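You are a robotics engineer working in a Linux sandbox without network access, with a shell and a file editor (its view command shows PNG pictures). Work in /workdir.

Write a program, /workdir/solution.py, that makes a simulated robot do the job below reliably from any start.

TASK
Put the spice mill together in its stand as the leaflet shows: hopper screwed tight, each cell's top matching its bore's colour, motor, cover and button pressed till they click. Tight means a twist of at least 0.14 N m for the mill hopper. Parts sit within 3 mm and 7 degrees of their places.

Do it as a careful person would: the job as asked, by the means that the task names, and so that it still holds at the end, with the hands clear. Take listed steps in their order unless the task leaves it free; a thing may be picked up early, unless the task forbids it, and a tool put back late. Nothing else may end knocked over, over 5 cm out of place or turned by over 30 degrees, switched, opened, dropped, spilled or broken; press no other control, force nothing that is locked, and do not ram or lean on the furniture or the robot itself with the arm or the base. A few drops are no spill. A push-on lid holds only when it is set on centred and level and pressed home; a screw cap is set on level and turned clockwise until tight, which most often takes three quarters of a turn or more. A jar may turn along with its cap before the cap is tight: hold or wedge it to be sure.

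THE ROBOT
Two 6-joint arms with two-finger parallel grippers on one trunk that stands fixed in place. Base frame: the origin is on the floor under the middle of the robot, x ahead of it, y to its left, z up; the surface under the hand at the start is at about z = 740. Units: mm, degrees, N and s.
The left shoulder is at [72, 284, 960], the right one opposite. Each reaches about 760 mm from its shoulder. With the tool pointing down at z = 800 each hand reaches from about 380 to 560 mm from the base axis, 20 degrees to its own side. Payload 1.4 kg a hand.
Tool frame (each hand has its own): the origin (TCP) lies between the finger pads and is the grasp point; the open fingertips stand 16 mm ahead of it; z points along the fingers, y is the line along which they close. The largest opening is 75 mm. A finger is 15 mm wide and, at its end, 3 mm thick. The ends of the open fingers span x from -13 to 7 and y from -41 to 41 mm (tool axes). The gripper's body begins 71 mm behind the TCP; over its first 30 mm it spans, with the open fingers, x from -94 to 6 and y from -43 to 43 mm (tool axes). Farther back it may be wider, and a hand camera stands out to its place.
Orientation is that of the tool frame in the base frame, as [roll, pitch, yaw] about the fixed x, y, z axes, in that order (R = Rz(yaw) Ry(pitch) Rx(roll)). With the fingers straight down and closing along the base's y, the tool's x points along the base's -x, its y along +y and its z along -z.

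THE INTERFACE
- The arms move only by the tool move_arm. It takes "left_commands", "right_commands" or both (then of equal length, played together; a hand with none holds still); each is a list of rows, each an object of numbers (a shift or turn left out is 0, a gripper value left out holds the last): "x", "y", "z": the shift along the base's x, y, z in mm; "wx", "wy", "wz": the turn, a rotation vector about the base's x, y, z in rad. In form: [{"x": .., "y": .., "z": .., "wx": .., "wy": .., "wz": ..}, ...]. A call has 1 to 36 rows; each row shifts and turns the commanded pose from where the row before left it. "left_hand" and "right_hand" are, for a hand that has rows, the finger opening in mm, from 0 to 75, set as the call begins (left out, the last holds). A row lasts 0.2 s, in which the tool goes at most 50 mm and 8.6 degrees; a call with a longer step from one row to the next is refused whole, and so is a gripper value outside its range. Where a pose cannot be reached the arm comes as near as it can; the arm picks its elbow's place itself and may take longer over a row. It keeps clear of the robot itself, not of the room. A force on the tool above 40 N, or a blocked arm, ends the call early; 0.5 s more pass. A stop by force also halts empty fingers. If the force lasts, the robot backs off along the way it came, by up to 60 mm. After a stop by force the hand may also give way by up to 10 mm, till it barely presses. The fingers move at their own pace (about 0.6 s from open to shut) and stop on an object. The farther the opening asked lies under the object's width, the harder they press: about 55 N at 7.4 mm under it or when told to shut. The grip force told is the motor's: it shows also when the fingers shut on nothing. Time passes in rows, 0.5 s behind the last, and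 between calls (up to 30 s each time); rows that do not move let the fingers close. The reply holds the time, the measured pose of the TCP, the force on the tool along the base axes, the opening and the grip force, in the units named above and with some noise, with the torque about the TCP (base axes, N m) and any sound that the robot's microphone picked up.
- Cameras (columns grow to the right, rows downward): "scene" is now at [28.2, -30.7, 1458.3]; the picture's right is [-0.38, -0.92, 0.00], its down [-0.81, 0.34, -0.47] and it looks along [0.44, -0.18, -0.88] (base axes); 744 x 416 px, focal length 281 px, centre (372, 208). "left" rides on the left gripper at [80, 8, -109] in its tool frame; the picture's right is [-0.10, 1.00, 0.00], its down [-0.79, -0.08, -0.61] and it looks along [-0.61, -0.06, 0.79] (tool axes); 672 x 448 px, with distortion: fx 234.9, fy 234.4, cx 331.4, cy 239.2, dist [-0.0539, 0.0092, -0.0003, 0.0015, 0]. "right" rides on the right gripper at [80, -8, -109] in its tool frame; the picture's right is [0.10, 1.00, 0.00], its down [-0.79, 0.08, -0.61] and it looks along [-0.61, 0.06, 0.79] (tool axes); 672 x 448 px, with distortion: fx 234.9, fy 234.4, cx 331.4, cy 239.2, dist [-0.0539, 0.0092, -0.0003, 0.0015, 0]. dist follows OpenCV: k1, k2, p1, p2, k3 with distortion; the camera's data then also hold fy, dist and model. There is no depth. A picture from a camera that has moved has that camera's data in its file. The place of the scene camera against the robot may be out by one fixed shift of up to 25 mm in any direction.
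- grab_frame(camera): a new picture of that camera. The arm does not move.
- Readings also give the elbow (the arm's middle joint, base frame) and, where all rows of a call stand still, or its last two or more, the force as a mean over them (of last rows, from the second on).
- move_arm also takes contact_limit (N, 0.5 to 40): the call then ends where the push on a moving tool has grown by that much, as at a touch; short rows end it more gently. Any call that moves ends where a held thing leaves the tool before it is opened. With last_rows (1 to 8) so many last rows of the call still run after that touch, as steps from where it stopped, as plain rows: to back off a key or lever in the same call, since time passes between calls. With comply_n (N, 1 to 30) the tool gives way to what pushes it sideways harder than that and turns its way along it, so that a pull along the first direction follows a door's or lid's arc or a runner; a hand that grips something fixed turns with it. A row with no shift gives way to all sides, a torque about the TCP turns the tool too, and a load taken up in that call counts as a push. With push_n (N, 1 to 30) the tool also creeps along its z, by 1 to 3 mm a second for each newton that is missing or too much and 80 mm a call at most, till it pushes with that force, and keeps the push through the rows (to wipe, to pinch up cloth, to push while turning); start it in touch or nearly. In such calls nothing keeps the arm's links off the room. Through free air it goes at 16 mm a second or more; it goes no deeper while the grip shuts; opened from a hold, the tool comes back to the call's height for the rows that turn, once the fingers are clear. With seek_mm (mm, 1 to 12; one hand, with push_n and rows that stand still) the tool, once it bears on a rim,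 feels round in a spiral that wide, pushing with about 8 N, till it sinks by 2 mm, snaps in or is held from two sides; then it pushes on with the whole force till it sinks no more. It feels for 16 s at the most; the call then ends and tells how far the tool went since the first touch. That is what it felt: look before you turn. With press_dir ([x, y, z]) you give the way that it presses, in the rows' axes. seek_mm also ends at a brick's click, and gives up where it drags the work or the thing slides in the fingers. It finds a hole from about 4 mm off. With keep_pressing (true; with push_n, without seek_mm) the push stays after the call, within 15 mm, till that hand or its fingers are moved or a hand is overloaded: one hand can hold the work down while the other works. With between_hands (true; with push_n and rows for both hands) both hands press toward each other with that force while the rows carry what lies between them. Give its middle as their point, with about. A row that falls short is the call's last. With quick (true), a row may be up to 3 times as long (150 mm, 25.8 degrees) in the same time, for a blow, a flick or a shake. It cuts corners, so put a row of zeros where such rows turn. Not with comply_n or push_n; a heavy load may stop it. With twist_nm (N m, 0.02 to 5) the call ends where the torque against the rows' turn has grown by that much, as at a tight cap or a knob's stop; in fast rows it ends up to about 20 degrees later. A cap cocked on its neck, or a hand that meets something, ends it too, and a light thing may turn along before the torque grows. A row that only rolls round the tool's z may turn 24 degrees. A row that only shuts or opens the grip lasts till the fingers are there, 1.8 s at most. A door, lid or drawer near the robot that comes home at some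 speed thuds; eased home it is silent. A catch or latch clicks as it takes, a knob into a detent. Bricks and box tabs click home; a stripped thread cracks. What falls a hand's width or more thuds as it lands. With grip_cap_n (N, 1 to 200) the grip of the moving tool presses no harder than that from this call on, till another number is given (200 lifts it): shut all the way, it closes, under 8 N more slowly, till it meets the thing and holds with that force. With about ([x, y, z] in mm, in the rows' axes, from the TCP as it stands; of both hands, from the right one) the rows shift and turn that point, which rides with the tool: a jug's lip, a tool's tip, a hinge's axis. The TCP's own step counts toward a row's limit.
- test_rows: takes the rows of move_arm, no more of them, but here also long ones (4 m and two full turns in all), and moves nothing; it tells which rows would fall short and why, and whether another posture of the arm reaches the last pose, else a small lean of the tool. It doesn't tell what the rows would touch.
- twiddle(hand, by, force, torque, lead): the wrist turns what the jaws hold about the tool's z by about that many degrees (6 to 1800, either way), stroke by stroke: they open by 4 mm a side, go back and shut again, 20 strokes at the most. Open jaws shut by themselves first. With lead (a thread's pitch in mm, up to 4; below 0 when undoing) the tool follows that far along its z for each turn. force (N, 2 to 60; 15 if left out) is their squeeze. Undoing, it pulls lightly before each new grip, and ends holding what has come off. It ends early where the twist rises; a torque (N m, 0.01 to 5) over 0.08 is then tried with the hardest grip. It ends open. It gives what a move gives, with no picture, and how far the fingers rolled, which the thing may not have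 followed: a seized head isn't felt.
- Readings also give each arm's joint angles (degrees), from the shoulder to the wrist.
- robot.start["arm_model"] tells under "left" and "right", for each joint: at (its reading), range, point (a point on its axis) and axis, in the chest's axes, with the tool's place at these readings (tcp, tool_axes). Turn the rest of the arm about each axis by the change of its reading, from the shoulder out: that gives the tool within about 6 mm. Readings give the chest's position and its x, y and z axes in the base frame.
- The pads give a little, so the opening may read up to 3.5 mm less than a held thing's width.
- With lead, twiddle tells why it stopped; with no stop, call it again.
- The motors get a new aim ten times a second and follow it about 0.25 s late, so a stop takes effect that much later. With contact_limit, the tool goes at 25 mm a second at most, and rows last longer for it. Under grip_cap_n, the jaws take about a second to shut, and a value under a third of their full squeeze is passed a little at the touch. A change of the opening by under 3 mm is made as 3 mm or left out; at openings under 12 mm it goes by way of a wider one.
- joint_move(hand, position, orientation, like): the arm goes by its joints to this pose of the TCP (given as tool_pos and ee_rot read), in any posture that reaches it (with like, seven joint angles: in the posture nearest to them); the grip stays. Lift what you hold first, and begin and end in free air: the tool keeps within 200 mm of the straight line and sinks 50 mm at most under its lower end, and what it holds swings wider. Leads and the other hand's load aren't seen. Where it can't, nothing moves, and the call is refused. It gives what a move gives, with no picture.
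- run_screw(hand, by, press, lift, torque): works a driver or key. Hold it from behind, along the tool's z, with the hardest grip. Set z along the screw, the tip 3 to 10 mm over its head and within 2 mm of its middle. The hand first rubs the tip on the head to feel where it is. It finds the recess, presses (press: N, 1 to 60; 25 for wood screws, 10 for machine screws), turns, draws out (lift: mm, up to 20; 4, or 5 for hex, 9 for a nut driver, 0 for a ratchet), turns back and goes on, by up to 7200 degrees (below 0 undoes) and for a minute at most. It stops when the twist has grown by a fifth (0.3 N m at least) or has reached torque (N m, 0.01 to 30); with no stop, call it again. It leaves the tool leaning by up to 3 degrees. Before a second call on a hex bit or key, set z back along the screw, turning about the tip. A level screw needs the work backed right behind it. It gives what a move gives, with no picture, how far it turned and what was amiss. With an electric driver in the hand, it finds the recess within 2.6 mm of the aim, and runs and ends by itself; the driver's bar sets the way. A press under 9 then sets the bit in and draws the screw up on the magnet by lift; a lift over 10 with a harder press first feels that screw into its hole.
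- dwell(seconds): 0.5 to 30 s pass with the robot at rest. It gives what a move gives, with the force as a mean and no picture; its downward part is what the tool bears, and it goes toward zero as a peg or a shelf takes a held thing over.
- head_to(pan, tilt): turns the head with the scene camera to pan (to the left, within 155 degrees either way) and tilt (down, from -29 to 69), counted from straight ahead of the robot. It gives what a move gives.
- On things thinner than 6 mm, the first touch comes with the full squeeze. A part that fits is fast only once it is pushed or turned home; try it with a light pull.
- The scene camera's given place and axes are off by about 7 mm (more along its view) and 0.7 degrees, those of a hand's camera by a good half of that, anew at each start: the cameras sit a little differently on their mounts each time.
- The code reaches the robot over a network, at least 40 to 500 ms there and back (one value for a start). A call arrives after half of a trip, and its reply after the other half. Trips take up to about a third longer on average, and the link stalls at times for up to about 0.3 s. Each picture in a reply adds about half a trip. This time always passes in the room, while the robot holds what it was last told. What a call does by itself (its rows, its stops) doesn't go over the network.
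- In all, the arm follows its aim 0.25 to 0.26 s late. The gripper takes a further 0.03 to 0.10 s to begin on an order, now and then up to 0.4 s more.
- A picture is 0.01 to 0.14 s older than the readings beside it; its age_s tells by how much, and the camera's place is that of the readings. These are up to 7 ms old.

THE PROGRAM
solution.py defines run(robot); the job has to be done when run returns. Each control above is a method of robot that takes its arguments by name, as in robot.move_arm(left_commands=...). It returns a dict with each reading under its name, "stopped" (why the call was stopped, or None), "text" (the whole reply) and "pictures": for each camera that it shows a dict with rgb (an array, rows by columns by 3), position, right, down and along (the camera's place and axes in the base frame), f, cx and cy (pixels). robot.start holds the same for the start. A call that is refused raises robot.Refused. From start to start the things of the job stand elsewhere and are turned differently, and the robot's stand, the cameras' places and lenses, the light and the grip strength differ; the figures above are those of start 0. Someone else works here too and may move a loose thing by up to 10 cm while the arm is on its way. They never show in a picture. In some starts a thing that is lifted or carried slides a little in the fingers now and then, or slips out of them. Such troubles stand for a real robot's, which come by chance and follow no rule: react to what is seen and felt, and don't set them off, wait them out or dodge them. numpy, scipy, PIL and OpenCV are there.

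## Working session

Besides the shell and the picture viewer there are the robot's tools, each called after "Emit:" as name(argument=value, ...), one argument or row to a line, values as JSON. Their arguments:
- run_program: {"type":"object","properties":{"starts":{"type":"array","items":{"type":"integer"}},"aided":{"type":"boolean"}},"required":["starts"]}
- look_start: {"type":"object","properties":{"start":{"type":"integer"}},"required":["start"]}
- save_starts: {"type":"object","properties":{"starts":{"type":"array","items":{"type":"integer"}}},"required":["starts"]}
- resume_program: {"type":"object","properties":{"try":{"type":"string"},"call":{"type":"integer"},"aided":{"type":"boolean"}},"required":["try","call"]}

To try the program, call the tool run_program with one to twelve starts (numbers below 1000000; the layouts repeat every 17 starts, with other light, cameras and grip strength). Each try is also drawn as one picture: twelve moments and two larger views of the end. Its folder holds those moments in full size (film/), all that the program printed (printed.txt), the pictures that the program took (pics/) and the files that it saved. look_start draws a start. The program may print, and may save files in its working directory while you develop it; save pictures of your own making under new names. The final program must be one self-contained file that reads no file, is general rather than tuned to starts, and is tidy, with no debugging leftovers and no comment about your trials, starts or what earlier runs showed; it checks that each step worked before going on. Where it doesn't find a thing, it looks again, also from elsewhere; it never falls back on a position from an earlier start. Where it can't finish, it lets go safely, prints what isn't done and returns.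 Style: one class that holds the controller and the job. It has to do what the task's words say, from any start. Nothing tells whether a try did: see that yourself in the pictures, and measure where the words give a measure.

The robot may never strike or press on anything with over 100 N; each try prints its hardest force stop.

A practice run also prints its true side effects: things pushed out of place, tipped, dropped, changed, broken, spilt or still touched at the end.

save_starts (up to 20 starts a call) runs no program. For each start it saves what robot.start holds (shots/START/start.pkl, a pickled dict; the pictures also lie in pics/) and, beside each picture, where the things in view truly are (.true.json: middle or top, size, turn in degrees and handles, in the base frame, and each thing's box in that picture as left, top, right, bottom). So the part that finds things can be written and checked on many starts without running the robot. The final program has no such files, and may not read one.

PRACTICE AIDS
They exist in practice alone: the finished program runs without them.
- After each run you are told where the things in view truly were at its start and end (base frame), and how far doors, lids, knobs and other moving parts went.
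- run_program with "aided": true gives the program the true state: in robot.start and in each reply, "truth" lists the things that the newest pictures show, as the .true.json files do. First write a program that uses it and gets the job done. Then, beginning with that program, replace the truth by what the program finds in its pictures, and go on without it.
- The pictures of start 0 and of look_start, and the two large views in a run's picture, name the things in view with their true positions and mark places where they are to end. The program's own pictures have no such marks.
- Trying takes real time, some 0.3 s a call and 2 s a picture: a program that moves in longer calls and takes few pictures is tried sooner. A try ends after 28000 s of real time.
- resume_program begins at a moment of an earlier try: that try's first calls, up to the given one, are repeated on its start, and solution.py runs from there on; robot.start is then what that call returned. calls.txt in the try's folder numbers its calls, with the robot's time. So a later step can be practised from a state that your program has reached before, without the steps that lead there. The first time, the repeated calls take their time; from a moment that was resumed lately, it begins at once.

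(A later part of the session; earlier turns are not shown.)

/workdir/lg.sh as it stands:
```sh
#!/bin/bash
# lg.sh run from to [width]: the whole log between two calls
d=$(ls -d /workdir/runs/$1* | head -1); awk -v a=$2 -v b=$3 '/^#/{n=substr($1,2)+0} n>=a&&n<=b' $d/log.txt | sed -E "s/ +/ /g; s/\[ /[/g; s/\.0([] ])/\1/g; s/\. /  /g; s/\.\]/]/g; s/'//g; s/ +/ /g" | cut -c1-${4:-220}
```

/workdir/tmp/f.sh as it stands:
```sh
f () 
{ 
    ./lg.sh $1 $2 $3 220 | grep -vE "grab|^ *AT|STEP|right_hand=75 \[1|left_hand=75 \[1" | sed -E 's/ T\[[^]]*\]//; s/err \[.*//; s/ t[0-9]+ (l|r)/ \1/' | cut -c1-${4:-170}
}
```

```bash
cd /workdir; pgrep -fa "python" | head -5; f() { ./lg.sh $1 $2 $3 220 | grep -vE "grab|^ *AT|STEP|right_hand=75 \[1|left_hand=75 \[1" | sed -E 's/ T\[[^]]*\]//; s/err \[.*//; s/ t[0-9]+ (l|r)/ \1/' | cut -c1-${4:-170}; }; declare -f f > tmp/f.sh; echo "--- cone loop"; f 042_start13 457 498 | grep -E "plan|load|_hand=(0|30)|locate"; echo "--- cell noclose"; f 042_start13 1484 1496; echo "--- cone nograsp"; f 042_start15 618 626
```

```text
--- cone loop
 locate left [cone] m 0.63 moved [2.1 -0.3 -0.1] axis [56.5 3.1 -9.2] truth [439 153 751] t99 y-82 est-truth [2.6 -7.6 -0.6] 
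 plan cone left pitch 0 yaw 3 0.0s
 locate left [cone] m 0.65 moved [-0.9 1.7 -0.1] axis [56.4 3.3 -9.4] truth [439 153 751] t99 y-82 est-truth [1.8 -6 -0.7] 
 plan cone left pitch 10 yaw 3 0.0s
 locate left [cone] m 0.63 moved [-0 -1.3 0 ] axis [56.4 3 -9.3] truth [439 153 751] t99 y-82 est-truth [1.7 -7.3 -0.6] 
#470 left=1 left_hand=0 [456.5 151.9 757.1] [-179.6 10.5 -177.3] F[-0.55 0.4 2.12] g10.9/52.0
 load cone m 0.48 (0.48 0.48) change [1 -0.3 -0.2 -0 -0.3 -0.1] axis [56.5 2.8 -9.4] truth [433 153 806] t99 y-82 est-truth [1.6 -7.9 0.9]
#477 left=1 left_hand=30 [473 123.2 764.6] [179.8 20.3 139] F[0.69 -0.28 0.21] g29.9/0.0
 plan cone left pitch 0 yaw -40 0.0s
 locate left [cone] m 0.64 moved [2.5 -1.1 -0 ] axis [43.1 -36.7 -8.9] truth [463 135 751] t99 y-125 est-truth [0.2 -7 -0.5] 
 plan cone left pitch 10 yaw -40 0.0s
 locate left [cone] m 0.61 moved [0.9 0.3 0.1] axis [43.3 -36.5 -8.8] truth [463 135 751] t99 y-125 est-truth [1 -6.7 -0.4] 
#486 left=1 left_hand=0 [479.5 121.8 756.9] [180 10.5 139.4] F[-1.35 0.42 1.38] g10.9/51.2
 load cone m 0.33 (0.33 0.33) change [0 0 0 0 0 0] axis [43.2 -36.5 -9.1] truth [458 139 807] t99 y-125 est-truth [2.1 -7.5 0.5]
#493 left=1 left_hand=30 [477.5 132.5 765.4] [-179.8 19.5 173.8] F[-0.86 0.28 0.14] g29.9/0.0
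 plan cone left pitch 10 yaw -6 0.0s
 locate left [cone] m 0.64 moved [3.4 4.4 -0 ] axis [55.6 -10.5 -8.9] truth [463 141 751] t99 y-85 est-truth [0.7 -7.1 -0.5] 
 plan cone left pitch 0 yaw -11 0.0s
--- cell noclose
 DETECT 0s scene lost [foot] cell0 [449 -74] [7.8 -4.5 0 ]; cover [608 -125] [-7.3 2.2 -0.5]; motor [329 -181] [2 0.9 -0.4]
 plan cell0 right pitch 0 yaw -11 0.0s
#1486 right=26 right_hand=75 [455.4 -68 838] [179.2 0.2 168.4] F[-1.43 -0.76 0.03] g74.8/0.1
 locate right [cell0] m 0.82 moved [-15.4 2.2 -0.1] axis [57.3 1.5 0 ] truth [441 -70 755] t90 y-94 est-truth [-7.6 -2.3 -0.1] 
 plan cell0 right pitch 0 yaw 2 0.0s
#1488 right=2 [437.5 -65.5 832.5] [179.8 -0.6 -178.8] F[-0.2 -0.5 -0.8] g74.8/0.1
#1489 right=5 right_hand=30 [438.8 -65.6 808.5] [179.5 0.1 -178.4] F[-0.3 -0.11 0.37] g29.9/0.0
 locate right [cell0] m 0.79 moved [0.1 0.2 0 ] axis [57.3 1.5 -0 ] truth [441 -70 755] t90 y-94 est-truth [-7.5 -2.2 -0.1] 
#1491 right=3 [438.8 -65.8 787] [179.6 -0.3 -178.5] F[-0.7 -1.1 0.1] g29.9/0.1
#1492 right=6 contact_limit=12 [440.4 -64.9 764.6] [179.6 -0.2 -178.5] F[0.3 -0.8 2] g29.9/0.0
#1493 right=1 right_hand=0 [440.3 -64.6 764.5] [179.6 -0.3 -178.3] F[-0.48 -0.07 3.62] g19.7/51.1
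#1494 right=1 right_hand=30 [440 -64.7 764.5] [179.6 -0.3 -178.3] F[-0.03 -0.28 3.19] g29.6/0.1
#1495 right=5 [439.7 -65.7 830.5] [179.4 -0.5 -178.4] F[1.3 0.7 -0.2] g29.6/0.0
PRINT Trouble: the fingers did not close on the cell.
--- cone nograsp
#618 right=3 right_hand=75 [557.4 -203.3 899.2] [122.6 84.6 133] F[1.02 -0.08 -0.72] g75.1/0.1
 DETECT 0s scene lost [hopper, cone] motor [487 -201] [2.6 -6.4 -0 ]; button [655 144] [0.2 -2.5 5 ]
 DETECT 7s scene lost [hopper] cone [493 -165] [5.5 -6.8 -0.5]
#621 right=22 right_hand=75 [441.7 -137.3 822] [179.3 10.9 150.6] F[-0.77 -0.4 0.31] g75.1/0.0
 locate right [cone] m 0.68 moved [-1.9 0.5 0.1] axis [52.5 -20.6 -10.2] truth [487 -158 751] t99 y-122 est-truth [3.6 -6.3 -0.4] 
#623 right=8 right_hand=75 [447 -112.3 812.6] [179.4 20.9 129.8] F[-0.75 -0.51 0.27] g75.1/0.1
 locate right [cone] m 0.69 moved [-0.3 1 0.2] axis [52.4 -20.8 -10.1] truth [487 -158 751] t99 y-122 est-truth [3.3 -5.3 -0.2] 
PRINT Trouble: no way to grasp the cone.
```

```bash
cd /workdir; wc -l src/*.py devjob.py; cat src/a_geo.py src/b_vis.py
```

```text
   148 src/a_geo.py
   345 src/b_vis.py
   223 src/c_find.py
   121 src/d_plan.py
   968 src/e_job.py
    83 devjob.py
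  1888 total
from types import SimpleNamespace

import cv2
import numpy as np
from scipy import ndimage
from scipy.spatial.transform import Rotation

HANDS = ("left", "right")
TABLE = 740.0
UP = np.array([0.0, 0.0, 1.0])
inv = np.linalg.inv
norm = np.linalg.norm


# ---------------------------------------------------------------- frames (4 x 4, mm and degrees)

def frame(position=(0, 0, 0), axes=np.eye(3)):
    result = np.eye(4)
    result[:3, :3], result[:3, 3] = axes, position
    return result


def shift(x=0.0, y=0.0, z=0.0):
    return frame((x, y, z))


def turn(x=0.0, y=0.0, z=0.0):
    """The turn given by a rotation vector."""
    return frame(axes=cv2.Rodrigues(np.radians([float(x), float(y), float(z)]))[0])


def euler(position, angles):
    return frame(position, Rotation.from_euler("xyz", angles, degrees=True).as_matrix())


def apply(pose, points):
    """Points carried by a pose, or by each of a stack of poses."""
    turned = np.asarray(points, float) @ np.swapaxes(pose[..., :3, :3], -1, -2)
    return turned + (pose[:3, 3] if pose.ndim == 2 else pose[..., None, :3, 3])


def unit(vectors):
    return vectors / np.maximum(norm(vectors, axis=-1, keepdims=True), 1e-9)


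def offset(start, end):
    """Shift and rotation vector that lead from one pose to another, in base axes."""
    rotation = Rotation.from_matrix(end[:3, :3] @ start[:3, :3].T)
    return np.r_[end[:3, 3] - start[:3, 3], rotation.as_rotvec(degrees=True)]


def moved(pose, step, pivot=None):
    """A pose shifted by step[:3] and turned by step[3:] about its origin or a pivot."""
    spin, result = Rotation.from_rotvec(step[..., 3:], degrees=True).as_matrix(), np.array(pose)
    result[..., :3, :3] = spin @ pose[..., :3, :3]
    result[..., :3, 3] += step[..., :3]
    if pivot is not None:
        result[:3, 3] += (spin - np.eye(3)) @ (pose[:3, 3] - pivot)
    return result


def swing(start, end):
    """The shortest rotation vector from one direction to another."""
    across = np.cross(start, end)
    return unit(across) * np.degrees(np.arctan2(norm(across), start @ end))


def angle(one, other):
    return np.degrees(np.arctan2(norm(np.cross(one, other)), one @ other))


def heading(vector):
    return np.degrees(np.arctan2(vector[1], vector[0]))


def pointing(position, yaw=0.0, pitch=0.0, roll=0.0):
    """A tool pose with the fingers down, leaning by pitch towards the direction yaw."""
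    return frame(position) @ turn(z=yaw) @ turn(y=180 - pitch) @ turn(z=roll)


# ---------------------------------------------------------------- the arms

MIRROR = {"right": np.eye(4), "left": np.diag([1.0, -1, 1, 1])}
SHOULDER = np.array([60.0, -300, 960])
LINKS = (((0, 0, 0), 2), ((20, 0, 0), 1), ((0, 0, 264), 1), ((-60, 0, 245), 1), ((0, 0, 74), 0), ((0, 35.35, 0), 1))
FLANGE = shift(44, 130.95, 0) @ turn(x=-90)
LOWEST = np.array([-148, -88, 20, -88, 2, -118])
HIGHEST = np.array([173, 118, 175, 88, 178, 118])


def chain(hand, joints):
    """The frames of the six joints and of the tool, for a set of joint angles or a stack of them."""
    joints = np.radians(joints)
    pose, frames = frame(SHOULDER), []
    for index, (link, axis) in enumerate(LINKS):
        step, one, other = np.tile(frame(link), (*joints.shape[:-1], 1, 1)), (axis + 1) % 3, (axis + 2) % 3
        step[..., one, one] = step[..., other, other] = np.cos(joints[..., index])
        step[..., other, one], step[..., one, other] = np.sin(joints[..., index]), -np.sin(joints[..., index])
        pose = pose @ step
        frames.append(pose)
    return MIRROR[hand] @ np.stack(frames + [pose @ FLANGE], -3) @ MIRROR[hand]


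def tool_at(hand, joints):
    return chain(hand, joints)[..., -1, :, :]


def joints_for(hand, tool):
    """Joint angles for a tool pose or a stack of them; the elbow is past its limit where the arm is too short."""
    tool = MIRROR[hand] @ tool @ MIRROR[hand] @ inv(FLANGE)
    axes = tool[..., :3, :3]
    x, y, z = np.moveaxis(tool[..., :3, 3] - 35.35 * axes[..., 1] - SHOULDER, -1, 0)
    base = np.arctan2(y, x)
    cos, sin = np.cos(base), np.sin(base)
    ahead = cos * axes[..., 0, 1] + sin * axes[..., 1, 1]
    side = cos[..., None] * axes[..., 1, :] - sin[..., None] * axes[..., 0, :]
    slope = np.arctan2(ahead, axes[..., 2, 1])
    r, z = np.hypot(x, y) - 20 - 74 * np.sin(slope), z - 74 * np.cos(slope)
    fore = np.hypot(60, 245)
    stretch = (r * r + z * z - 264 ** 2 - fore ** 2) / (2 * 264 * fore)
    bend = np.arccos(np.clip(stretch, -1, 1))
    upper = np.arctan2(r, z) - np.arctan2(fore * np.sin(bend), 264 + fore * np.cos(bend))
    elbow = bend + np.arctan2(60, 245) - np.clip(stretch - 1, 0, 0.3)
    wrist = (slope - upper - elbow + np.pi) % (2 * np.pi) - np.pi
    return np.degrees(np.stack([base, upper, elbow, wrist, np.arccos(np.clip(side[..., 1], -1, 1)),
                                np.arctan2(side[..., 0], -side[..., 2])], -1))


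def slack(hand, tool):
    """Degrees left to the nearest joint limit; negative out of reach."""
    joints = joints_for(hand, tool)
    return np.minimum(joints - LOWEST, HIGHEST - joints).min(-1)


def jacobian(hand, tool):
    """How the tool shifts and turns for each degree of each joint."""
    frames = chain(hand, joints_for(hand, tool))
    axes = np.stack([frames[..., index, :3, axis] for index, (_, axis) in enumerate(LINKS)], -2)
    levers = frames[..., 6:, :3, 3] - frames[..., :6, :3, 3]
    return np.swapaxes(np.concatenate([np.radians(np.cross(axes, levers)), axes], -1), -1, -2)


def error_map(hand, tool):
    """The error of a read tool pose per unit of six joint offsets and of six local shifts and turns."""
    usual = jacobian(hand, MIRROR[hand] @ pointing((430, -50, 800), 35) @ MIRROR[hand])
    by_joints = jacobian(hand, tool) - usual * np.repeat([1, 0], 3)[:, None]
    return np.concatenate([by_joints, np.broadcast_to(np.eye(6), by_joints.shape)], -1)


# ---------------------------------------------------------------- the parts

COLOURS = {
    "table": (105, 130, 105), "black": (34, 37, 33), "grey": (74, 78, 77), "white": (195, 200, 182),
    "red": (148, 48, 38), "orange": (190, 108, 50), "teal": (42, 68, 60), "steel": (135, 133, 117),
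    "clear": (118, 133, 118), "quarters": (0, 0, 0), "pale": (105, 106, 97), "maroon": (75, 26, 20),
    "wood": (112, 90, 59), "mirror": (0, 0, 0), "dull": (76, 89, 70), "shine": (180, 182, 165),
}
MATERIAL = {name: index for index, name in enumerate(COLOURS)}
PALETTE = np.array(list(COLOURS.values()), float)
VAGUE = [MATERIAL[name] for name in ("table", "steel", "dull", "shine", "clear")]

# Turned outlines: radius, height and the material from there to the next point.
PROFILES = {
    "stand": [(0, 0, "grey"), (49.6, 0, "grey"), (50.1, 1.5, "grey"), (46.3, 22, "grey"), (28.5, 22, "black"),
              (26, 8, "grey"), (0, 8, "grey")],
    "foot": [(0, 0, "steel"), (25.5, 0, "mirror"), (25.5, 36, "steel"), (21.7, 36, "black"), (21.6, 44, "black"),
             (19.5, 44, "black"), (19.4, 36.2, "steel"), (15.5, 6, "grey"), (0, 6, "grey")],
    "cone": [(0, 0, "white"), (15, 0, "white"), (15, 5, "white"), (5.7, 20.2, "white"), (3, 20.2, "steel"),
             (3, 44, "orange"), (6, 44, "orange"), (6, 63, "orange"), (4.7, 66, "orange"), (0, 66, "orange")],
    "hopper": [(21.9, 40, "clear"), (25, 40, "clear"), (25, 5.7, "teal"), (25, 0, "teal")],
    "motor": [(0, 0, "black"), (20, 0, "black"), (21, 6.8, "black"), (24.6, 6.8, "black"), (24.6, 10.8, "black"),
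              (22, 10.8, "black"), (22, 23.9, "quarters"), (22, 58, "quarters"), (0, 58, "quarters")],
    "cell": [(0, 0, "steel"), (4.8, 0, "white"), (7, 0, "white"), (7, 34.5, "red"), (7, 49, "red"),
             (2.2, 49, "steel"), (2.2, 50, "steel"), (0, 50, "steel")],
    "cover": [(0, 72, "black"), (23.5, 72, "black"), (23.5, 0, "mirror"), (25.5, 0, "mirror"), (25.5, 73.7, "mirror"),
              (3.9, 73.7, "black"), (3.9, 82, "black"), (0, 82, "black")],
    "button": [(0, 0, "black"), (12, 0, "black"), (12, 13.6, "black"), (0, 14, "black")],
}
OUTLINES = {name: np.array([point[:2] for point in points], float) for name, points in PROFILES.items()}
SKINS = {name: np.array([MATERIAL[point[2]] for point in points]) for name, points in PROFILES.items()}
RADIUS = {name: outline[:, 0].max() for name, outline in OUTLINES.items()}
HEIGHT = {name: outline[:, 1].max() for name, outline in OUTLINES.items()}
BULK = {**HEIGHT, "cover": 73.7}                # heights without the cover's thin stub
SLOPE = {"cone": 0.155, "motor": 0.055}         # of the axis, when the part lies on its side
BORE_RADIUS = 7.8
BORES = 11.9 * np.array([[1, 0], [-1, 0], [0, 1], [0, -1]])     # in the motor's frame: two red, two white


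def kind(name):
    return name.rstrip("0123456789")


def middle(name, pose):
    return apply(pose, [0, 0, HEIGHT[kind(name)] / 2])


def lower_end(name, pose):
    return apply(pose, [0, 0, HEIGHT[kind(name)] * (pose[2, 2] < 0)])


def lying(pose):
    return abs(pose[2, 2]) < 0.7


def lowest(name, pose):
    """The height of a part's lowest point."""
    radii, heights = OUTLINES[kind(name)].T
    return pose[2, 3] + (heights * pose[2, 2] - radii * norm(pose[:2, 2])).min()


def settled(name, pose):
    """How a part that is let go in about this pose comes to rest on the table."""
    axis = pose[:3, 2]
    rest = unit(axis * [1, 1, 0]) - SLOPE.get(name, 0) * UP if lying(pose) else np.sign(axis[2]) * UP
    pose = moved(pose, np.r_[0, 0, 0, swing(axis, rest)], middle(name, pose))
    return shift(z=TABLE - lowest(name, pose)) @ pose


def rims(name):
    """Points round the cylinder that holds a part, in its frame."""
    radius, height = RADIUS[kind(name)], HEIGHT[kind(name)]
    return np.array([(radius * np.cos(a), radius * np.sin(a), z) for a in np.arange(12) * np.pi / 6
                     for z in (0, height / 2, height)])


def cast(bodies, eye, rays):
    """Distance and material of the first surface on each ray; bodies are (name, pose) pairs."""
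    nearest, material = np.full(len(rays), np.inf), np.zeros(len(rays), int)
    for name, pose in bodies:
        origin, along = apply(inv(pose), eye), rays @ pose[:3, :3]
        (r0, z0), (r1, z1) = OUTLINES[name][:-1].T, OUTLINES[name][1:].T
        z1 = z1 + 1e-3 * (z1 == z0)
        slope = (r1 - r0) / (z1 - z0)
        radius, growth = r0 + slope * (origin[2] - z0), slope * along[:, 2:]
        a = (along[:, :2] ** 2).sum(1)[:, None] - growth ** 2
        b = (along[:, :2] @ origin[:2])[:, None] - radius * growth
        with np.errstate(all="ignore"):
            root = np.sqrt(b * b - a * (origin[:2] @ origin[:2] - radius ** 2))
            reach = np.stack([(-b - root) / a, (root - b) / a])
            share = (origin[2] + reach * along[:, 2:] - z0) / (z1 - z0)
            reach = np.where((share >= 0) & (share <= 1) & (reach > 0), reach, np.inf).min(0)
        first = np.flatnonzero(reach.min(1) < nearest)
        nearest[first], piece, along = reach[first].min(1), reach[first].argmin(1), along[first]
        skin, spot = SKINS[name][piece], origin[:2] + nearest[first, None] * along[:, :2]
        if name in ("foot", "cover"):
            normal = unit(np.c_[unit(spot), -slope[piece]])
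            mirrored = (along - 2 * (along * normal).sum(1)[:, None] * normal) @ pose[2, :3]
            shades = np.array([MATERIAL[shade] for shade in ("dull", "steel", "shine")])
            skin = np.where(skin == MATERIAL["mirror"], shades[np.digitize(mirrored, [-0.2, 0.65])], skin)
        if name == "motor":
            red = abs(spot[:, 0]) > abs(spot[:, 1])
            bore = norm(spot[:, None] - BORES, axis=2).min(1) < BORE_RADIUS
            shades = np.array([MATERIAL[shade] for shade in ("white", "red", "pale", "maroon")])
            skin = np.where(skin == MATERIAL["quarters"], shades[red + 2 * bore], skin)
        material[first] = skin
    return nearest, material


def wire(name, eye, pitch):
    """Points and tangents, about pitch apart, on a part's rims and on its silhouette as seen from eye."""
    points, tangents = [], []

    def ring(radius, height, centre=(0, 0)):
        angles = np.linspace(0, 2 * np.pi, int(np.clip(2 * np.pi * radius / pitch, 6, 90)), endpoint=False)
        points.append(np.c_[centre + radius * np.c_[np.cos(angles), np.sin(angles)], np.full(len(angles), height)])
        tangents.append(np.c_[-np.sin(angles), np.cos(angles), 0 * angles])

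    def line(bearing, low, high):
        ends = np.array([[r * np.cos(bearing), r * np.sin(bearing), z] for r, z in (low, high)])
        count = int(min(norm(ends[1] - ends[0]) / pitch, 30))
        points.append(ends[0] + (np.arange(count)[:, None] + 0.5) / max(count, 1) * (ends[1] - ends[0]))
        tangents.append(np.tile(unit(ends[1] - ends[0]), (count, 1)))

    outline, skin = OUTLINES[name], SKINS[name]
    for radius, height in outline[outline[:, 0] > 0]:
        ring(radius, height)
    for low, high in zip(outline, outline[1:]):
        if high[1] - low[1] > 2:
            touch = (low[0] + (high[0] - low[0]) / (high[1] - low[1]) * (eye[2] - low[1])) / max(norm(eye[:2]), 1e-6)
            for side in (-1, 1) if abs(touch) < 1 else ():
                line(np.arctan2(eye[1], eye[0]) + side * np.arccos(touch), low, high)
    if name == "motor":
        for quarter, centre in enumerate(BORES):
            ring(BORE_RADIUS, HEIGHT[name], centre)
            line((quarter + 0.5) * np.pi / 2, outline[-3], outline[-2])
            line((quarter + 0.5) * np.pi / 2, (11, HEIGHT[name]), outline[-2])
    return np.vstack(points), np.vstack(tangents)


# ---------------------------------------------------------------- pictures

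FINGER = np.array([[-47.1, 1.8, -31.7], [-5.9, -0.2, 15.45], [6.8, 0, 16.1], [6.46, 2.86, 16.26],
                   [6.6, 7.5, -10.55], [6.9, 23.9, -50.6], [8, 26, -62], [-75, 3, -62]])
PALM = np.array([[x, y, z] for x in (-94, 8) for y in (-46, 46) for z in (-62, -75)], float)


def finger(gap, side):
    return (FINGER + [0, gap / 2, 0]) * [1, side, 1]


def camera_pose(picture):
    axes = np.c_[picture["right"], picture["down"], picture["along"]]
    return frame(picture["position"], Rotation.from_matrix(axes).as_matrix())


def make_view(picture, pose):
    """A picture with its camera's pose, ready for matching."""
    rgb = np.asarray(picture["rgb"], np.float32)
    rgb = rgb * np.float32(115 / np.clip(np.median(rgb.mean(2)), 50, 160))
    blind = np.pad(np.zeros(np.subtract(rgb.shape[:2], 6), np.uint8), 3, constant_values=1)
    return SimpleNamespace(
        pose=pose, eye=pose[:3, 3], rgb=rgb, sharp=cv2.GaussianBlur(rgb, (0, 0), 0.7), blind=blind,
        focal=np.array([picture["f"], picture.get("fy", picture["f"])]), size=np.array(rgb.shape[1::-1]),
        centre=np.array([picture["cx"], picture["cy"]]), lens=np.array(picture.get("dist", np.zeros(5)), float))


def project(view, points):
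    local = (points - view.eye) @ view.pose[:3, :3]
    x, y = np.moveaxis(local[..., :2] / np.maximum(local[..., 2:], 5), -1, 0)
    k1, k2, p1, p2, _ = view.lens
    r = np.minimum(x * x + y * y, 6)
    gain = 1 + k1 * r + k2 * r * r
    bent = np.stack([x * gain + 2 * p1 * x * y + p2 * (r + 2 * x * x),
                     y * gain + 2 * p2 * x * y + p1 * (r + 2 * y * y)], -1)
    return view.centre + view.focal * bent


def rays_through(view, pixels):
    flat = ((np.reshape(pixels, (-1, 1, 2)) - view.centre) / view.focal).astype(float)
    flat = cv2.undistortPoints(flat, np.eye(3), view.lens)[:, 0]
    return unit(np.c_[flat, np.ones(len(flat))]) @ view.pose[:3, :3].T


def indices(view, pixels):
    """Row and column indices of pixels, kept inside the picture."""
    whole = np.clip(np.rint(pixels), 0, view.size - 1).astype(int)
    return whole[..., 1], whole[..., 0]


def sees(view, points):
    return (view.blind[indices(view, project(view, points))] == 0) & ((points - view.eye) @ view.pose[:3, 2] > 20)


def hide(view, points, margin=2):
    """Mark the convex hull of points as not to be used."""
    hull = cv2.convexHull(np.rint(np.clip(project(view, points), -2000, 2000)).astype(np.int32))
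    cv2.fillConvexPoly(view.blind, hull, 1)
    cv2.polylines(view.blind, [hull], True, 1, 2 * margin)


def edge_normals(view, points, tangents):
    pixels = project(view, points)
    return pixels, unit(project(view, points + 0.05 * tangents) - pixels)[:, ::-1] * [-1, 1]


def visible_edges(view, bodies, others=(), spacing=3.0):
    """Visible edge points of bodies, their pixels and normals, and the colour step expected across each."""
    points, tangents = [], []
    for name, pose in bodies:
        eye = apply(inv(pose), view.eye)
        spots, ways = wire(name, eye, spacing * norm(eye - [0, 0, HEIGHT[name] / 2]) / view.focal[0])
        points.append(apply(pose, spots))
        tangents.append(ways @ pose[:3, :3].T)
    points, tangents, scene = np.vstack(points), np.vstack(tangents), [*bodies, *others]
    sight = points - view.eye
    shown = sees(view, points) & (cast(scene, view.eye, unit(sight))[0] > norm(sight, axis=1) - 0.7)
    points = points[shown]
    pixels, normals = edge_normals(view, points, tangents[shown])
    if not len(points):
        return points, pixels, normals, points
    before, after = (cast(scene, view.eye, rays_through(view, pixels + side * normals))[1] for side in (-1.2, 1.2))
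    step = PALETTE[after] - PALETTE[before]
    step[np.isin(before, VAGUE) & np.isin(after, VAGUE)] = 0
    return points, pixels, normals, step


def response(gradient, step):
    """How strongly colour gradients answer to the steps expected there."""
    size = np.sqrt((gradient ** 2).sum(-1))
    return np.where(step.any(-1), np.maximum((gradient * unit(step)).sum(-1), 0.25 * size), 0.7 * size)


def nearest_edges(view, pixels, normals, step, span):
    """For each point, the offset along its normal to the likeliest edge, and that edge's strength (0 to 1)."""
    offsets = np.arange(-np.ceil(2 * span) - 1, np.ceil(2 * span) + 1.1, 0.5)
    spots = (pixels[:, None] + normals[:, None] * offsets[:, None]).astype(np.float32)
    colours = cv2.remap(view.sharp, spots[..., 0], spots[..., 1], cv2.INTER_CUBIC, None, cv2.BORDER_REPLICATE)
    rise = response(colours[:, 2:] - colours[:, :-2], step[:, None])
    left, middle, right = rise[:, :-2], rise[:, 1:-1], rise[:, 2:]
    strength = middle ** 2 / (middle ** 2 + 8 ** 2) * (middle >= left) * (middle > right)
    place = offsets[2:-2] + 0.25 * np.clip((left - right) / np.minimum(left - 2 * middle + right, -1e-6), -1, 1)
    best = np.arange(len(pixels)), (strength * np.exp(-0.5 * (place / span) ** 2)).argmax(1)
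    return place[best], strength[best]


def likely_shifts(view, points, normals, step, shifts, count):
    """The few well separated shifts of edge points that fit the picture best."""
    soft = cv2.GaussianBlur(view.rgb, (0, 0), 1.3)
    across, down = (cv2.Sobel(soft, cv2.CV_32F, *order) / 8 for order in ((1, 0), (0, 1)))
    some = slice(None, None, len(points) // 150 + 1)
    points, normals, step = points[some], normals[some].astype(np.float32), step[some].astype(np.float32)
    weight, scores = np.where(step.any(1), 1, 0.6), []
    for part in np.array_split(shifts, len(shifts) // 2000 + 1):
        at = indices(view, project(view, points + part[:, None]))
        rise = response(across[at] * normals[:, :1] + down[at] * normals[:, 1:], step)
        scores.append(np.where(view.blind[at], 0.3, rise / (rise + 7)) @ weight)
    scores, best = np.concatenate(scores), []
    spots = points.mean(0) + shifts
    size = np.ptp(project(view, points), axis=0).max() / 2
    places = np.c_[project(view, spots), 2 * size * np.log(norm(spots - view.eye, axis=1))]
    for _ in range(count):
        best.append(shifts[scores.argmax()])
        scores[norm(places - places[scores.argmax()], axis=1) < 4] = -1
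    return best


def shift_grid(view, point, spread):
    """Shifts of a point that cover a position covariance in steps of about two pixels."""
    distance = norm(point - view.eye)
    sight = (point - view.eye) / distance
    side = unit(np.cross(view.pose[:3, 1], sight))
    axes, steps = np.array([side, np.cross(sight, side), sight]), distance / view.focal[0] * np.array([2, 2, 10])
    counts = np.minimum(2.7 * np.sqrt(np.diag(axes @ spread @ axes.T)) / steps, 40).astype(int)
    shifts = np.stack(np.meshgrid(*(np.arange(-n, n + 1) for n in counts)), -1).reshape(-1, 3) * steps @ axes
    wider = spread + axes.T @ np.diag(steps ** 2 / 16) @ axes
    return shifts[((shifts @ inv(wider)) * shifts).sum(1) < 8]


def edge_slopes(view, points, normals, pivot):
    """How edge points move along their normals as their body shifts and turns about a pivot."""
    pixels = project(view, points)
    slope = np.stack([((project(view, points + 0.01 * axis) - pixels) * normals).sum(1) for axis in np.eye(3)], 1)
    return 100 * np.c_[slope, np.radians(np.cross(points - pivot, slope))]


def refine(view, group, start, guess, pivot, prior, others, spans):
    """Pull a group of parts from a start onto the nearest edges: pose, match (0 to 1), merit, covariance."""
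    pose, local = start, apply(inv(guess), pivot)
    for span in spans:
        points, pixels, normals, step = visible_edges(view, [(name, pose @ place) for name, place in group], others)
        if len(points) < 10:
            return pose, 0.0, -1.0, inv(prior)
        miss, strength = nearest_edges(view, pixels, normals, step, span)
        slopes, trust = edge_slopes(view, points, normals, apply(pose, local)), np.where(step.any(1), 1, 0.5)
        gone = offset(guess @ frame(local), pose @ frame(local))
        noise, change = max(0.45 * span, 0.4), np.zeros(6)
        for _ in range(4):
            rest = miss - slopes @ change
            weight = strength * trust / (noise ** 2 + rest ** 2) / 2
            information = slopes.T * weight @ slopes + prior
            change = np.linalg.solve(information, slopes.T @ (weight * miss) - prior @ gone)
        pose = moved(pose, change, apply(pose, local))
    match = (strength * np.exp(-0.5 * (rest / 0.8) ** 2)) @ trust / trust.sum()
    return pose, match, match - 0.004 * gone @ prior @ gone, inv(information)


def fit(view, group, guess, spread, others=(), tries=6):
    """The pose of a rigid group of (name, pose in the group) near a guess, whose covariance is spread."""
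    pivot = np.mean([apply(guess @ place, [0, 0, HEIGHT[name] / 2]) for name, place in group], 0)
    points, _, normals, step = visible_edges(view, [(name, guess @ place) for name, place in group], others)
    if len(points) < 10:
        return guess, 0.0, spread
    prior = inv(spread)
    starts = likely_shifts(view, points, normals, step, shift_grid(view, pivot, spread[:3, :3]), tries)
    fits = [refine(view, group, frame(start) @ guess, guess, pivot, prior, others, (3, 2, 1.5, 1))
            for start in starts]
    best = max(fits, key=lambda result: result[2])[0]
    pose, match, _, spread = refine(view, group, best, guess, pivot, prior, others, (1, 0.8))
    return pose, match, spread


def calibrate(view, gap):
    """The pose of a hand's camera in its tool frame, from the outline of the fingers."""
    points, tangents = [], []
    for side in (-1, 1):
        corners = finger(gap, side)
        for low, high, count in zip(corners, corners[1:], (16, 3, 1, 8, 14)):
            points.append(low + np.linspace(0.1, 1, count + 2)[1:-1, None] * (high - low))
            tangents.append(np.tile(unit(high - low), (count, 1)))
    points, tangents = np.vstack(points), np.vstack(tangents)
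    axes, step = view.pose[:3, :3], np.zeros_like(points)
    spread = axes @ np.diag([4.0, 4, 8]) ** 2 @ axes.T
    shifts = np.vstack([shift_grid(view, points.mean(0), spread) + axes @ [x, y, z]
                        for x in (0, 0.6) for y in (0, 0.6) for z in (-2, 0, 2)])
    error = likely_shifts(view, points, edge_normals(view, points, tangents)[1], step, shifts, 1)[0]
    for span in (1.5, 1, 1, 0.8):
        pixels, normals = edge_normals(view, points + error, tangents)
        miss, strength = nearest_edges(view, pixels, normals, step, span)
        slopes = edge_slopes(view, points + error, normals, view.eye)[:, :3]
        weight = strength / (0.15 * span ** 2 + miss ** 2)
        error = error + np.linalg.solve(slopes.T * weight @ slopes + inv(spread), slopes.T @ (weight * miss))
    return frame(-error) @ view.pose, np.mean(strength * np.exp(-0.5 * miss ** 2))
```

```bash
cd /workdir; cat src/c_find.py
```

```text
# ---------------------------------------------------------------- finding things anywhere on the table

TONES = np.array([[0.17, 0.17, 0.17], [-1.75, 3.5, -1.75], [0.75, 0, -0.75]], np.float32)  # light, green, warm
MERIT = {"motor": 0.62, "stand": 0.58, "button": 0.7, "cell": 0.58, "cone": 0.55, "foot": 0.66, "hopper": 0.53,
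         "cover": 0.62}                         # the least that counts as found
MATCH = 0.36                                    # the least share of a part's edges that has to be seen from close by
TILE = 150
GRID = np.stack(np.mgrid[100:860:10, -850:660:10, TABLE:TABLE + 400:10], -1)
REST = 8                                        # height of a cell's underside on its wooden rest


def tones(rgb):
    return np.log(np.asarray(rgb, np.float32) + 15) @ TONES.T


def tamed(difference):
    """A difference of tones as its direction and its size, neither of which grows past a bound."""
    size = (difference ** 2).sum(-1, keepdims=True)
    return np.dstack([difference / np.sqrt(size + 0.25), 1.3 * size / (size + 0.06)]).astype(np.float32)


def contrast(view):
    """How each pixel differs in tone from the bare table around it, and which pixels show bare table."""
    tone = tones(view.sharp)
    bare = (tone[..., 1] > 0.4) & (view.blind == 0)
    usual = np.median(tone[bare], 0) if bare.any() else tones(COLOURS["table"])
    possible = (abs(tone - usual) < [0.5, 0.28, 0.25]).all(2) & (view.blind == 0)
    table, allowed = usual, np.array([0.35, 0.2, 0.15])
    for _ in range(3):
        weight = ndimage.binary_opening((abs(tone - table) < allowed).all(2) & possible, iterations=3)
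        weight = weight.astype(np.float32)[..., None]
        blurred = cv2.GaussianBlur(np.dstack([tone * weight, weight]), (0, 0), 12)
        table, allowed = (blurred[..., :3] + 1e-4 * usual) / (blurred[..., 3:] + 1e-4), np.array([0.15, 0.16, 0.12])
    return tamed(tone - table), (abs(tone - table) < allowed).all(2) & possible


def changes(before, after):
    """Which pixels differ between two views from the same place."""
    one, other = (tones(cv2.GaussianBlur(view.rgb, (0, 0), 1.2)) for view in (before, after))
    difference = other - one
    return norm(difference - np.median(difference, (0, 1)), axis=2) > 0.11


def standing(part):
    return [shift(z=TABLE) @ turn(z=yaw) for yaw in range(0, 180, 20 if part == "motor" else 180)]


def toppled(part):
    return [settled(part, turn(z=yaw) @ turn(y=90) @ shift(z=-HEIGHT[part] / 2)) for yaw in range(0, 360, 15)]


def attitudes(part):
    """The ways a part may rest at the table's origin as it is laid out."""
    if part == "cell":
        return [shift(z=REST) @ pose for pose in toppled(part)]
    return toppled(part) if part == "cover" else standing(part)


def upset(part):
    """The other ways it may rest there."""
    inverted = [shift(z=TABLE + HEIGHT[part]) @ turn(x=180)]
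    return inverted + standing(part) * (part in ("cell", "cover")) + toppled(part) * (part not in ("stand", "cover"))


def variants(name, pose):
    """The poses that are easily mistaken for this one: the motor in another spin, a lying part in another heading."""
    if name == "motor":
        return [pose @ turn(z=spin) for spin in range(0, 180, 20)]
    return [moved(pose, np.r_[0, 0, 0, 0, 0, yaw], middle(name, pose)) for yaw in (0, -9, 9, -18, 18)[:1 + 4 * lying(pose)]]


def end_for_end(name, pose):
    return pose @ shift(z=BULK[kind(name)]) @ turn(x=180)


def on_rest(name, pose):
    return kind(name) == "cell" and lying(pose) and 4 < middle(name, pose)[2] - TABLE - RADIUS["cell"] < 25


def render(view, bodies, margin):
    """The top left pixel of a patch round bodies, and the material seen at each half pixel of it."""
    corners = project(view, np.vstack([apply(pose, rims(name)) for name, pose in bodies]))
    low, high = np.floor(corners.min(0)) - margin, np.ceil(corners.max(0)) + margin
    pixels = np.stack(np.meshgrid(*(np.arange(a - 0.25, b + 0.5, 0.5) for a, b in zip(low, high))), -1)
    return low.astype(int), cast(bodies, view.eye, rays_through(view, pixels))[1].reshape(pixels.shape[:2])


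def similarity(window, usable, pattern, mask):
    """How alike a masked pattern and the usable pixels at each place of a window are (1 at best)."""
    def correlate(image, kernel):
        return cv2.matchTemplate(image, kernel, cv2.TM_CCORR)

    window, pattern = window * usable[..., None], pattern * mask[..., None]
    area = correlate(usable, mask) + 1
    seen = np.dstack([correlate(layer, mask) / area for layer in cv2.split(window)])
    drawn = np.dstack([correlate(usable, layer) / area for layer in cv2.split(pattern)])
    power = (correlate((window ** 2).sum(2), mask) + correlate(usable, (pattern ** 2).sum(2))) / area
    common = correlate(window, pattern) / area - (seen * drawn).sum(2)
    spread = power - (seen ** 2 + drawn ** 2).sum(2) + 2 * ((seen - drawn) ** 2).sum(2)
    return 2 * common / (spread + 0.01) * np.clip(1.25 * area / mask.sum(), 0, 1)


def likeness(view, difference, bodies, reach):
    """How well bodies, shifted level by up to about reach, explain the tones: (0 to 1, shift) for the best few."""
    (name, pose), anchor = bodies[0], middle(*bodies[0])
    pixel = project(view, anchor)
    span = int(abs(project(view, anchor + reach * np.eye(3)[:2]) - pixel).sum(0).max()) + 1
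    corner, material = render(view, bodies, 4)
    colours, border, bonus = PALETTE[material].astype(np.float32), 7, 0
    if on_rest(name, pose):
        colours[material == 0], border, bonus = COLOURS["wood"], 5, 0.2
    pattern = tamed(tones(cv2.GaussianBlur(colours, (0, 0), 1.6)[::2, ::2]) - tones(COLOURS["table"]))
    mask = ndimage.binary_dilation(material > 0, iterations=border)[::2, ::2].astype(np.float32)
    left, top = corner - span
    cut = np.float32([[1, 0, -left], [0, 1, -top]]), np.add(mask.shape[::-1], 2 * span)
    usable = cv2.warpAffine(1 - view.blind, *cut).astype(np.float32)
    score = similarity(cv2.warpAffine(difference, *cut), usable, pattern, mask)
    peaks = np.argwhere((score == cv2.dilate(score, np.ones((5, 5)))) & (score > 0.3))
    if not len(peaks):
        return []
    rays = rays_through(view, pixel + peaks[:, ::-1] - span)
    shifts = view.eye + rays * (anchor[2] - view.eye[2]) / rays[:, 2:] - anchor
    return sorted(zip(score[tuple(peaks.T)] + bonus, shifts), key=lambda peak: -peak[0])[:5]


def rated(view, group, score, pose):
    """A likeness joined with how well the edges fit there, and the pose at which they do."""
    pose, match, _ = fit(view, group, pose, np.diag([3, 3, 0.01, 0.01, 0.01, 5]) ** 2, tries=1)
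    return 0.6 * score + 0.4 * match, pose


def search(view, difference, group, poses):
    """Where on the table a group of parts seems to be, in one of the given poses: (merit, pose) pairs."""
    name = group[0][0]

    def near(pose, reach):
        bodies = [(part, pose @ place) for part, place in group]
        return [(score, frame(way) @ pose) for score, way in likeness(view, difference, bodies, reach)]

    def distinct(hits, count):
        best = []
        for score, pose in sorted(hits, key=lambda hit: -hit[0]):
            if len(best) < count and all(norm(middle(name, pose) - middle(name, other)) > 22 for _, other in best):
                best.append((score, pose))
        return best

    hits, best = [], []
    for spot in np.mgrid[240:700:TILE, -650:450:TILE, TABLE:TABLE + 1].reshape(3, -1).T:
        sight = spot - view.eye
        if 150 < norm(sight) < -3 * sight[2] and angle(sight, view.pose[:3, 2]) < 55:
            hits += [hit for pose in shift(*spot[:2]) @ np.array(poses) for hit in near(pose, TILE / 2)]
    for _, rough in distinct(hits, 10):
        best += [hit for pose in shift(*middle(name, rough)[:2]) @ np.array(poses) for hit in near(pose, 8)]
    return [rated(view, group, *hit) for hit in distinct(best, 7)]


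def silhouette(view, name, pose, margin):
    """The pixels that a part covers, with a margin."""
    mask = np.zeros(view.blind.shape, np.uint8)
    hull = cv2.convexHull(np.rint(project(view, apply(pose, rims(name)))).astype(np.int32))
    cv2.fillConvexPoly(mask, hull, 1)
    return cv2.polylines(mask, [hull], True, 1, 2 * margin) > 0


def chart(view, difference, free):
    """From the pixels that show free table: the distance to foreign things in GRID, and the room on the table."""
    wood = tamed(tones([[COLOURS["wood"]]]) - tones(COLOURS["table"]))
    flat = ndimage.binary_dilation(ndimage.binary_opening(norm(difference - wood, axis=2) < 0.3), iterations=5)
    taken = ndimage.binary_closing(ndimage.binary_opening(~free), iterations=2, border_value=1)
    at = indices(view, project(view, GRID))
    ground = ndimage.binary_opening(~taken[at][..., 0], iterations=3)
    table = np.zeros(ground.shape, np.uint8)
    cv2.fillConvexPoly(table, cv2.convexHull(np.argwhere(ground)[:, ::-1].astype(np.int32)), 1)
    raised = (taken & ~flat)[at] & ndimage.binary_erosion(table, iterations=2, border_value=0)[..., None]
    solid = np.logical_and.accumulate(raised & (GRID[..., 2] < TABLE + 200), 2)
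    solid[-1] = True
    return ndimage.distance_transform_edt(~solid, 10) - 5, ndimage.distance_transform_edt(~taken[at][..., 0], 10) - 5


def fit_loose(view, part, guess, spread, others, rough, flips):
    """Like fit, for a part on the table, judged by its edges and its tones; also gives the guess that led there."""
    small = halved(view)
    difference = contrast(small)[0]

    def trial(start, origin, covariance):
        pose, match, left = fit(view, [(part, np.eye(4))], start, covariance, others)
        alike = likeness(small, difference, [(part, pose)], 1) if match > MATCH / 2 else []
        return pose, max([match] + [(match + score) / 2 for score, _ in alike]), left, origin

    def merit(result):
        return result[1] - norm(middle(part, result[0]) - middle(part, guess)) ** 2 / 20000

    if not rough:
        return trial(guess, guess, spread)
    origins = [guess, end_for_end(part, guess)][:1 + flips]
    best = max((trial(start, start, spread) for origin in origins for start in variants(part, origin)), key=merit)
    if not flips:
        return best
    return max(best, trial(end_for_end(part, best[0]), end_for_end(part, best[3]), spread / 9), key=merit)


def fit_seated(view, part, seat, others):
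    """The pose of a part that is seen on its seat or raised above it, else None."""
    if len(visible_edges(view, [(part, seat)], others)[0]) < 25:
        return None
    best, most = None, MATCH + 0.14 * (part == "cell")
    for rise, doubt in ((0, 1.2), (5, 3), (13, 3))[:3 if part == "cell" else 2]:
        spread = np.diag([0.7, 0.7, doubt, 1.5, 1.5, 7]) ** 2
        for guess in variants(part, shift(z=rise) @ seat):
            pose, match, _ = fit(view, [(part, np.eye(4))], guess, spread, others, 3)
            if match - 0.004 * rise > most and angle(pose[:3, 2], seat[:3, 2]) < 4 and pose[2, 3] > seat[2, 3] - 4:
                best, most = pose, match - 0.004 * rise
    return best


def halved(view):
    """A view at half its resolution."""
    small = {key: cv2.resize(getattr(view, key), None, fx=0.5, fy=0.5, interpolation=cv2.INTER_AREA)
             for key in ("rgb", "sharp", "blind")}
    small.update(focal=view.focal / 2, centre=view.centre / 2 - 0.25, size=view.size // 2)
    return SimpleNamespace(**{**vars(view), **small})
```

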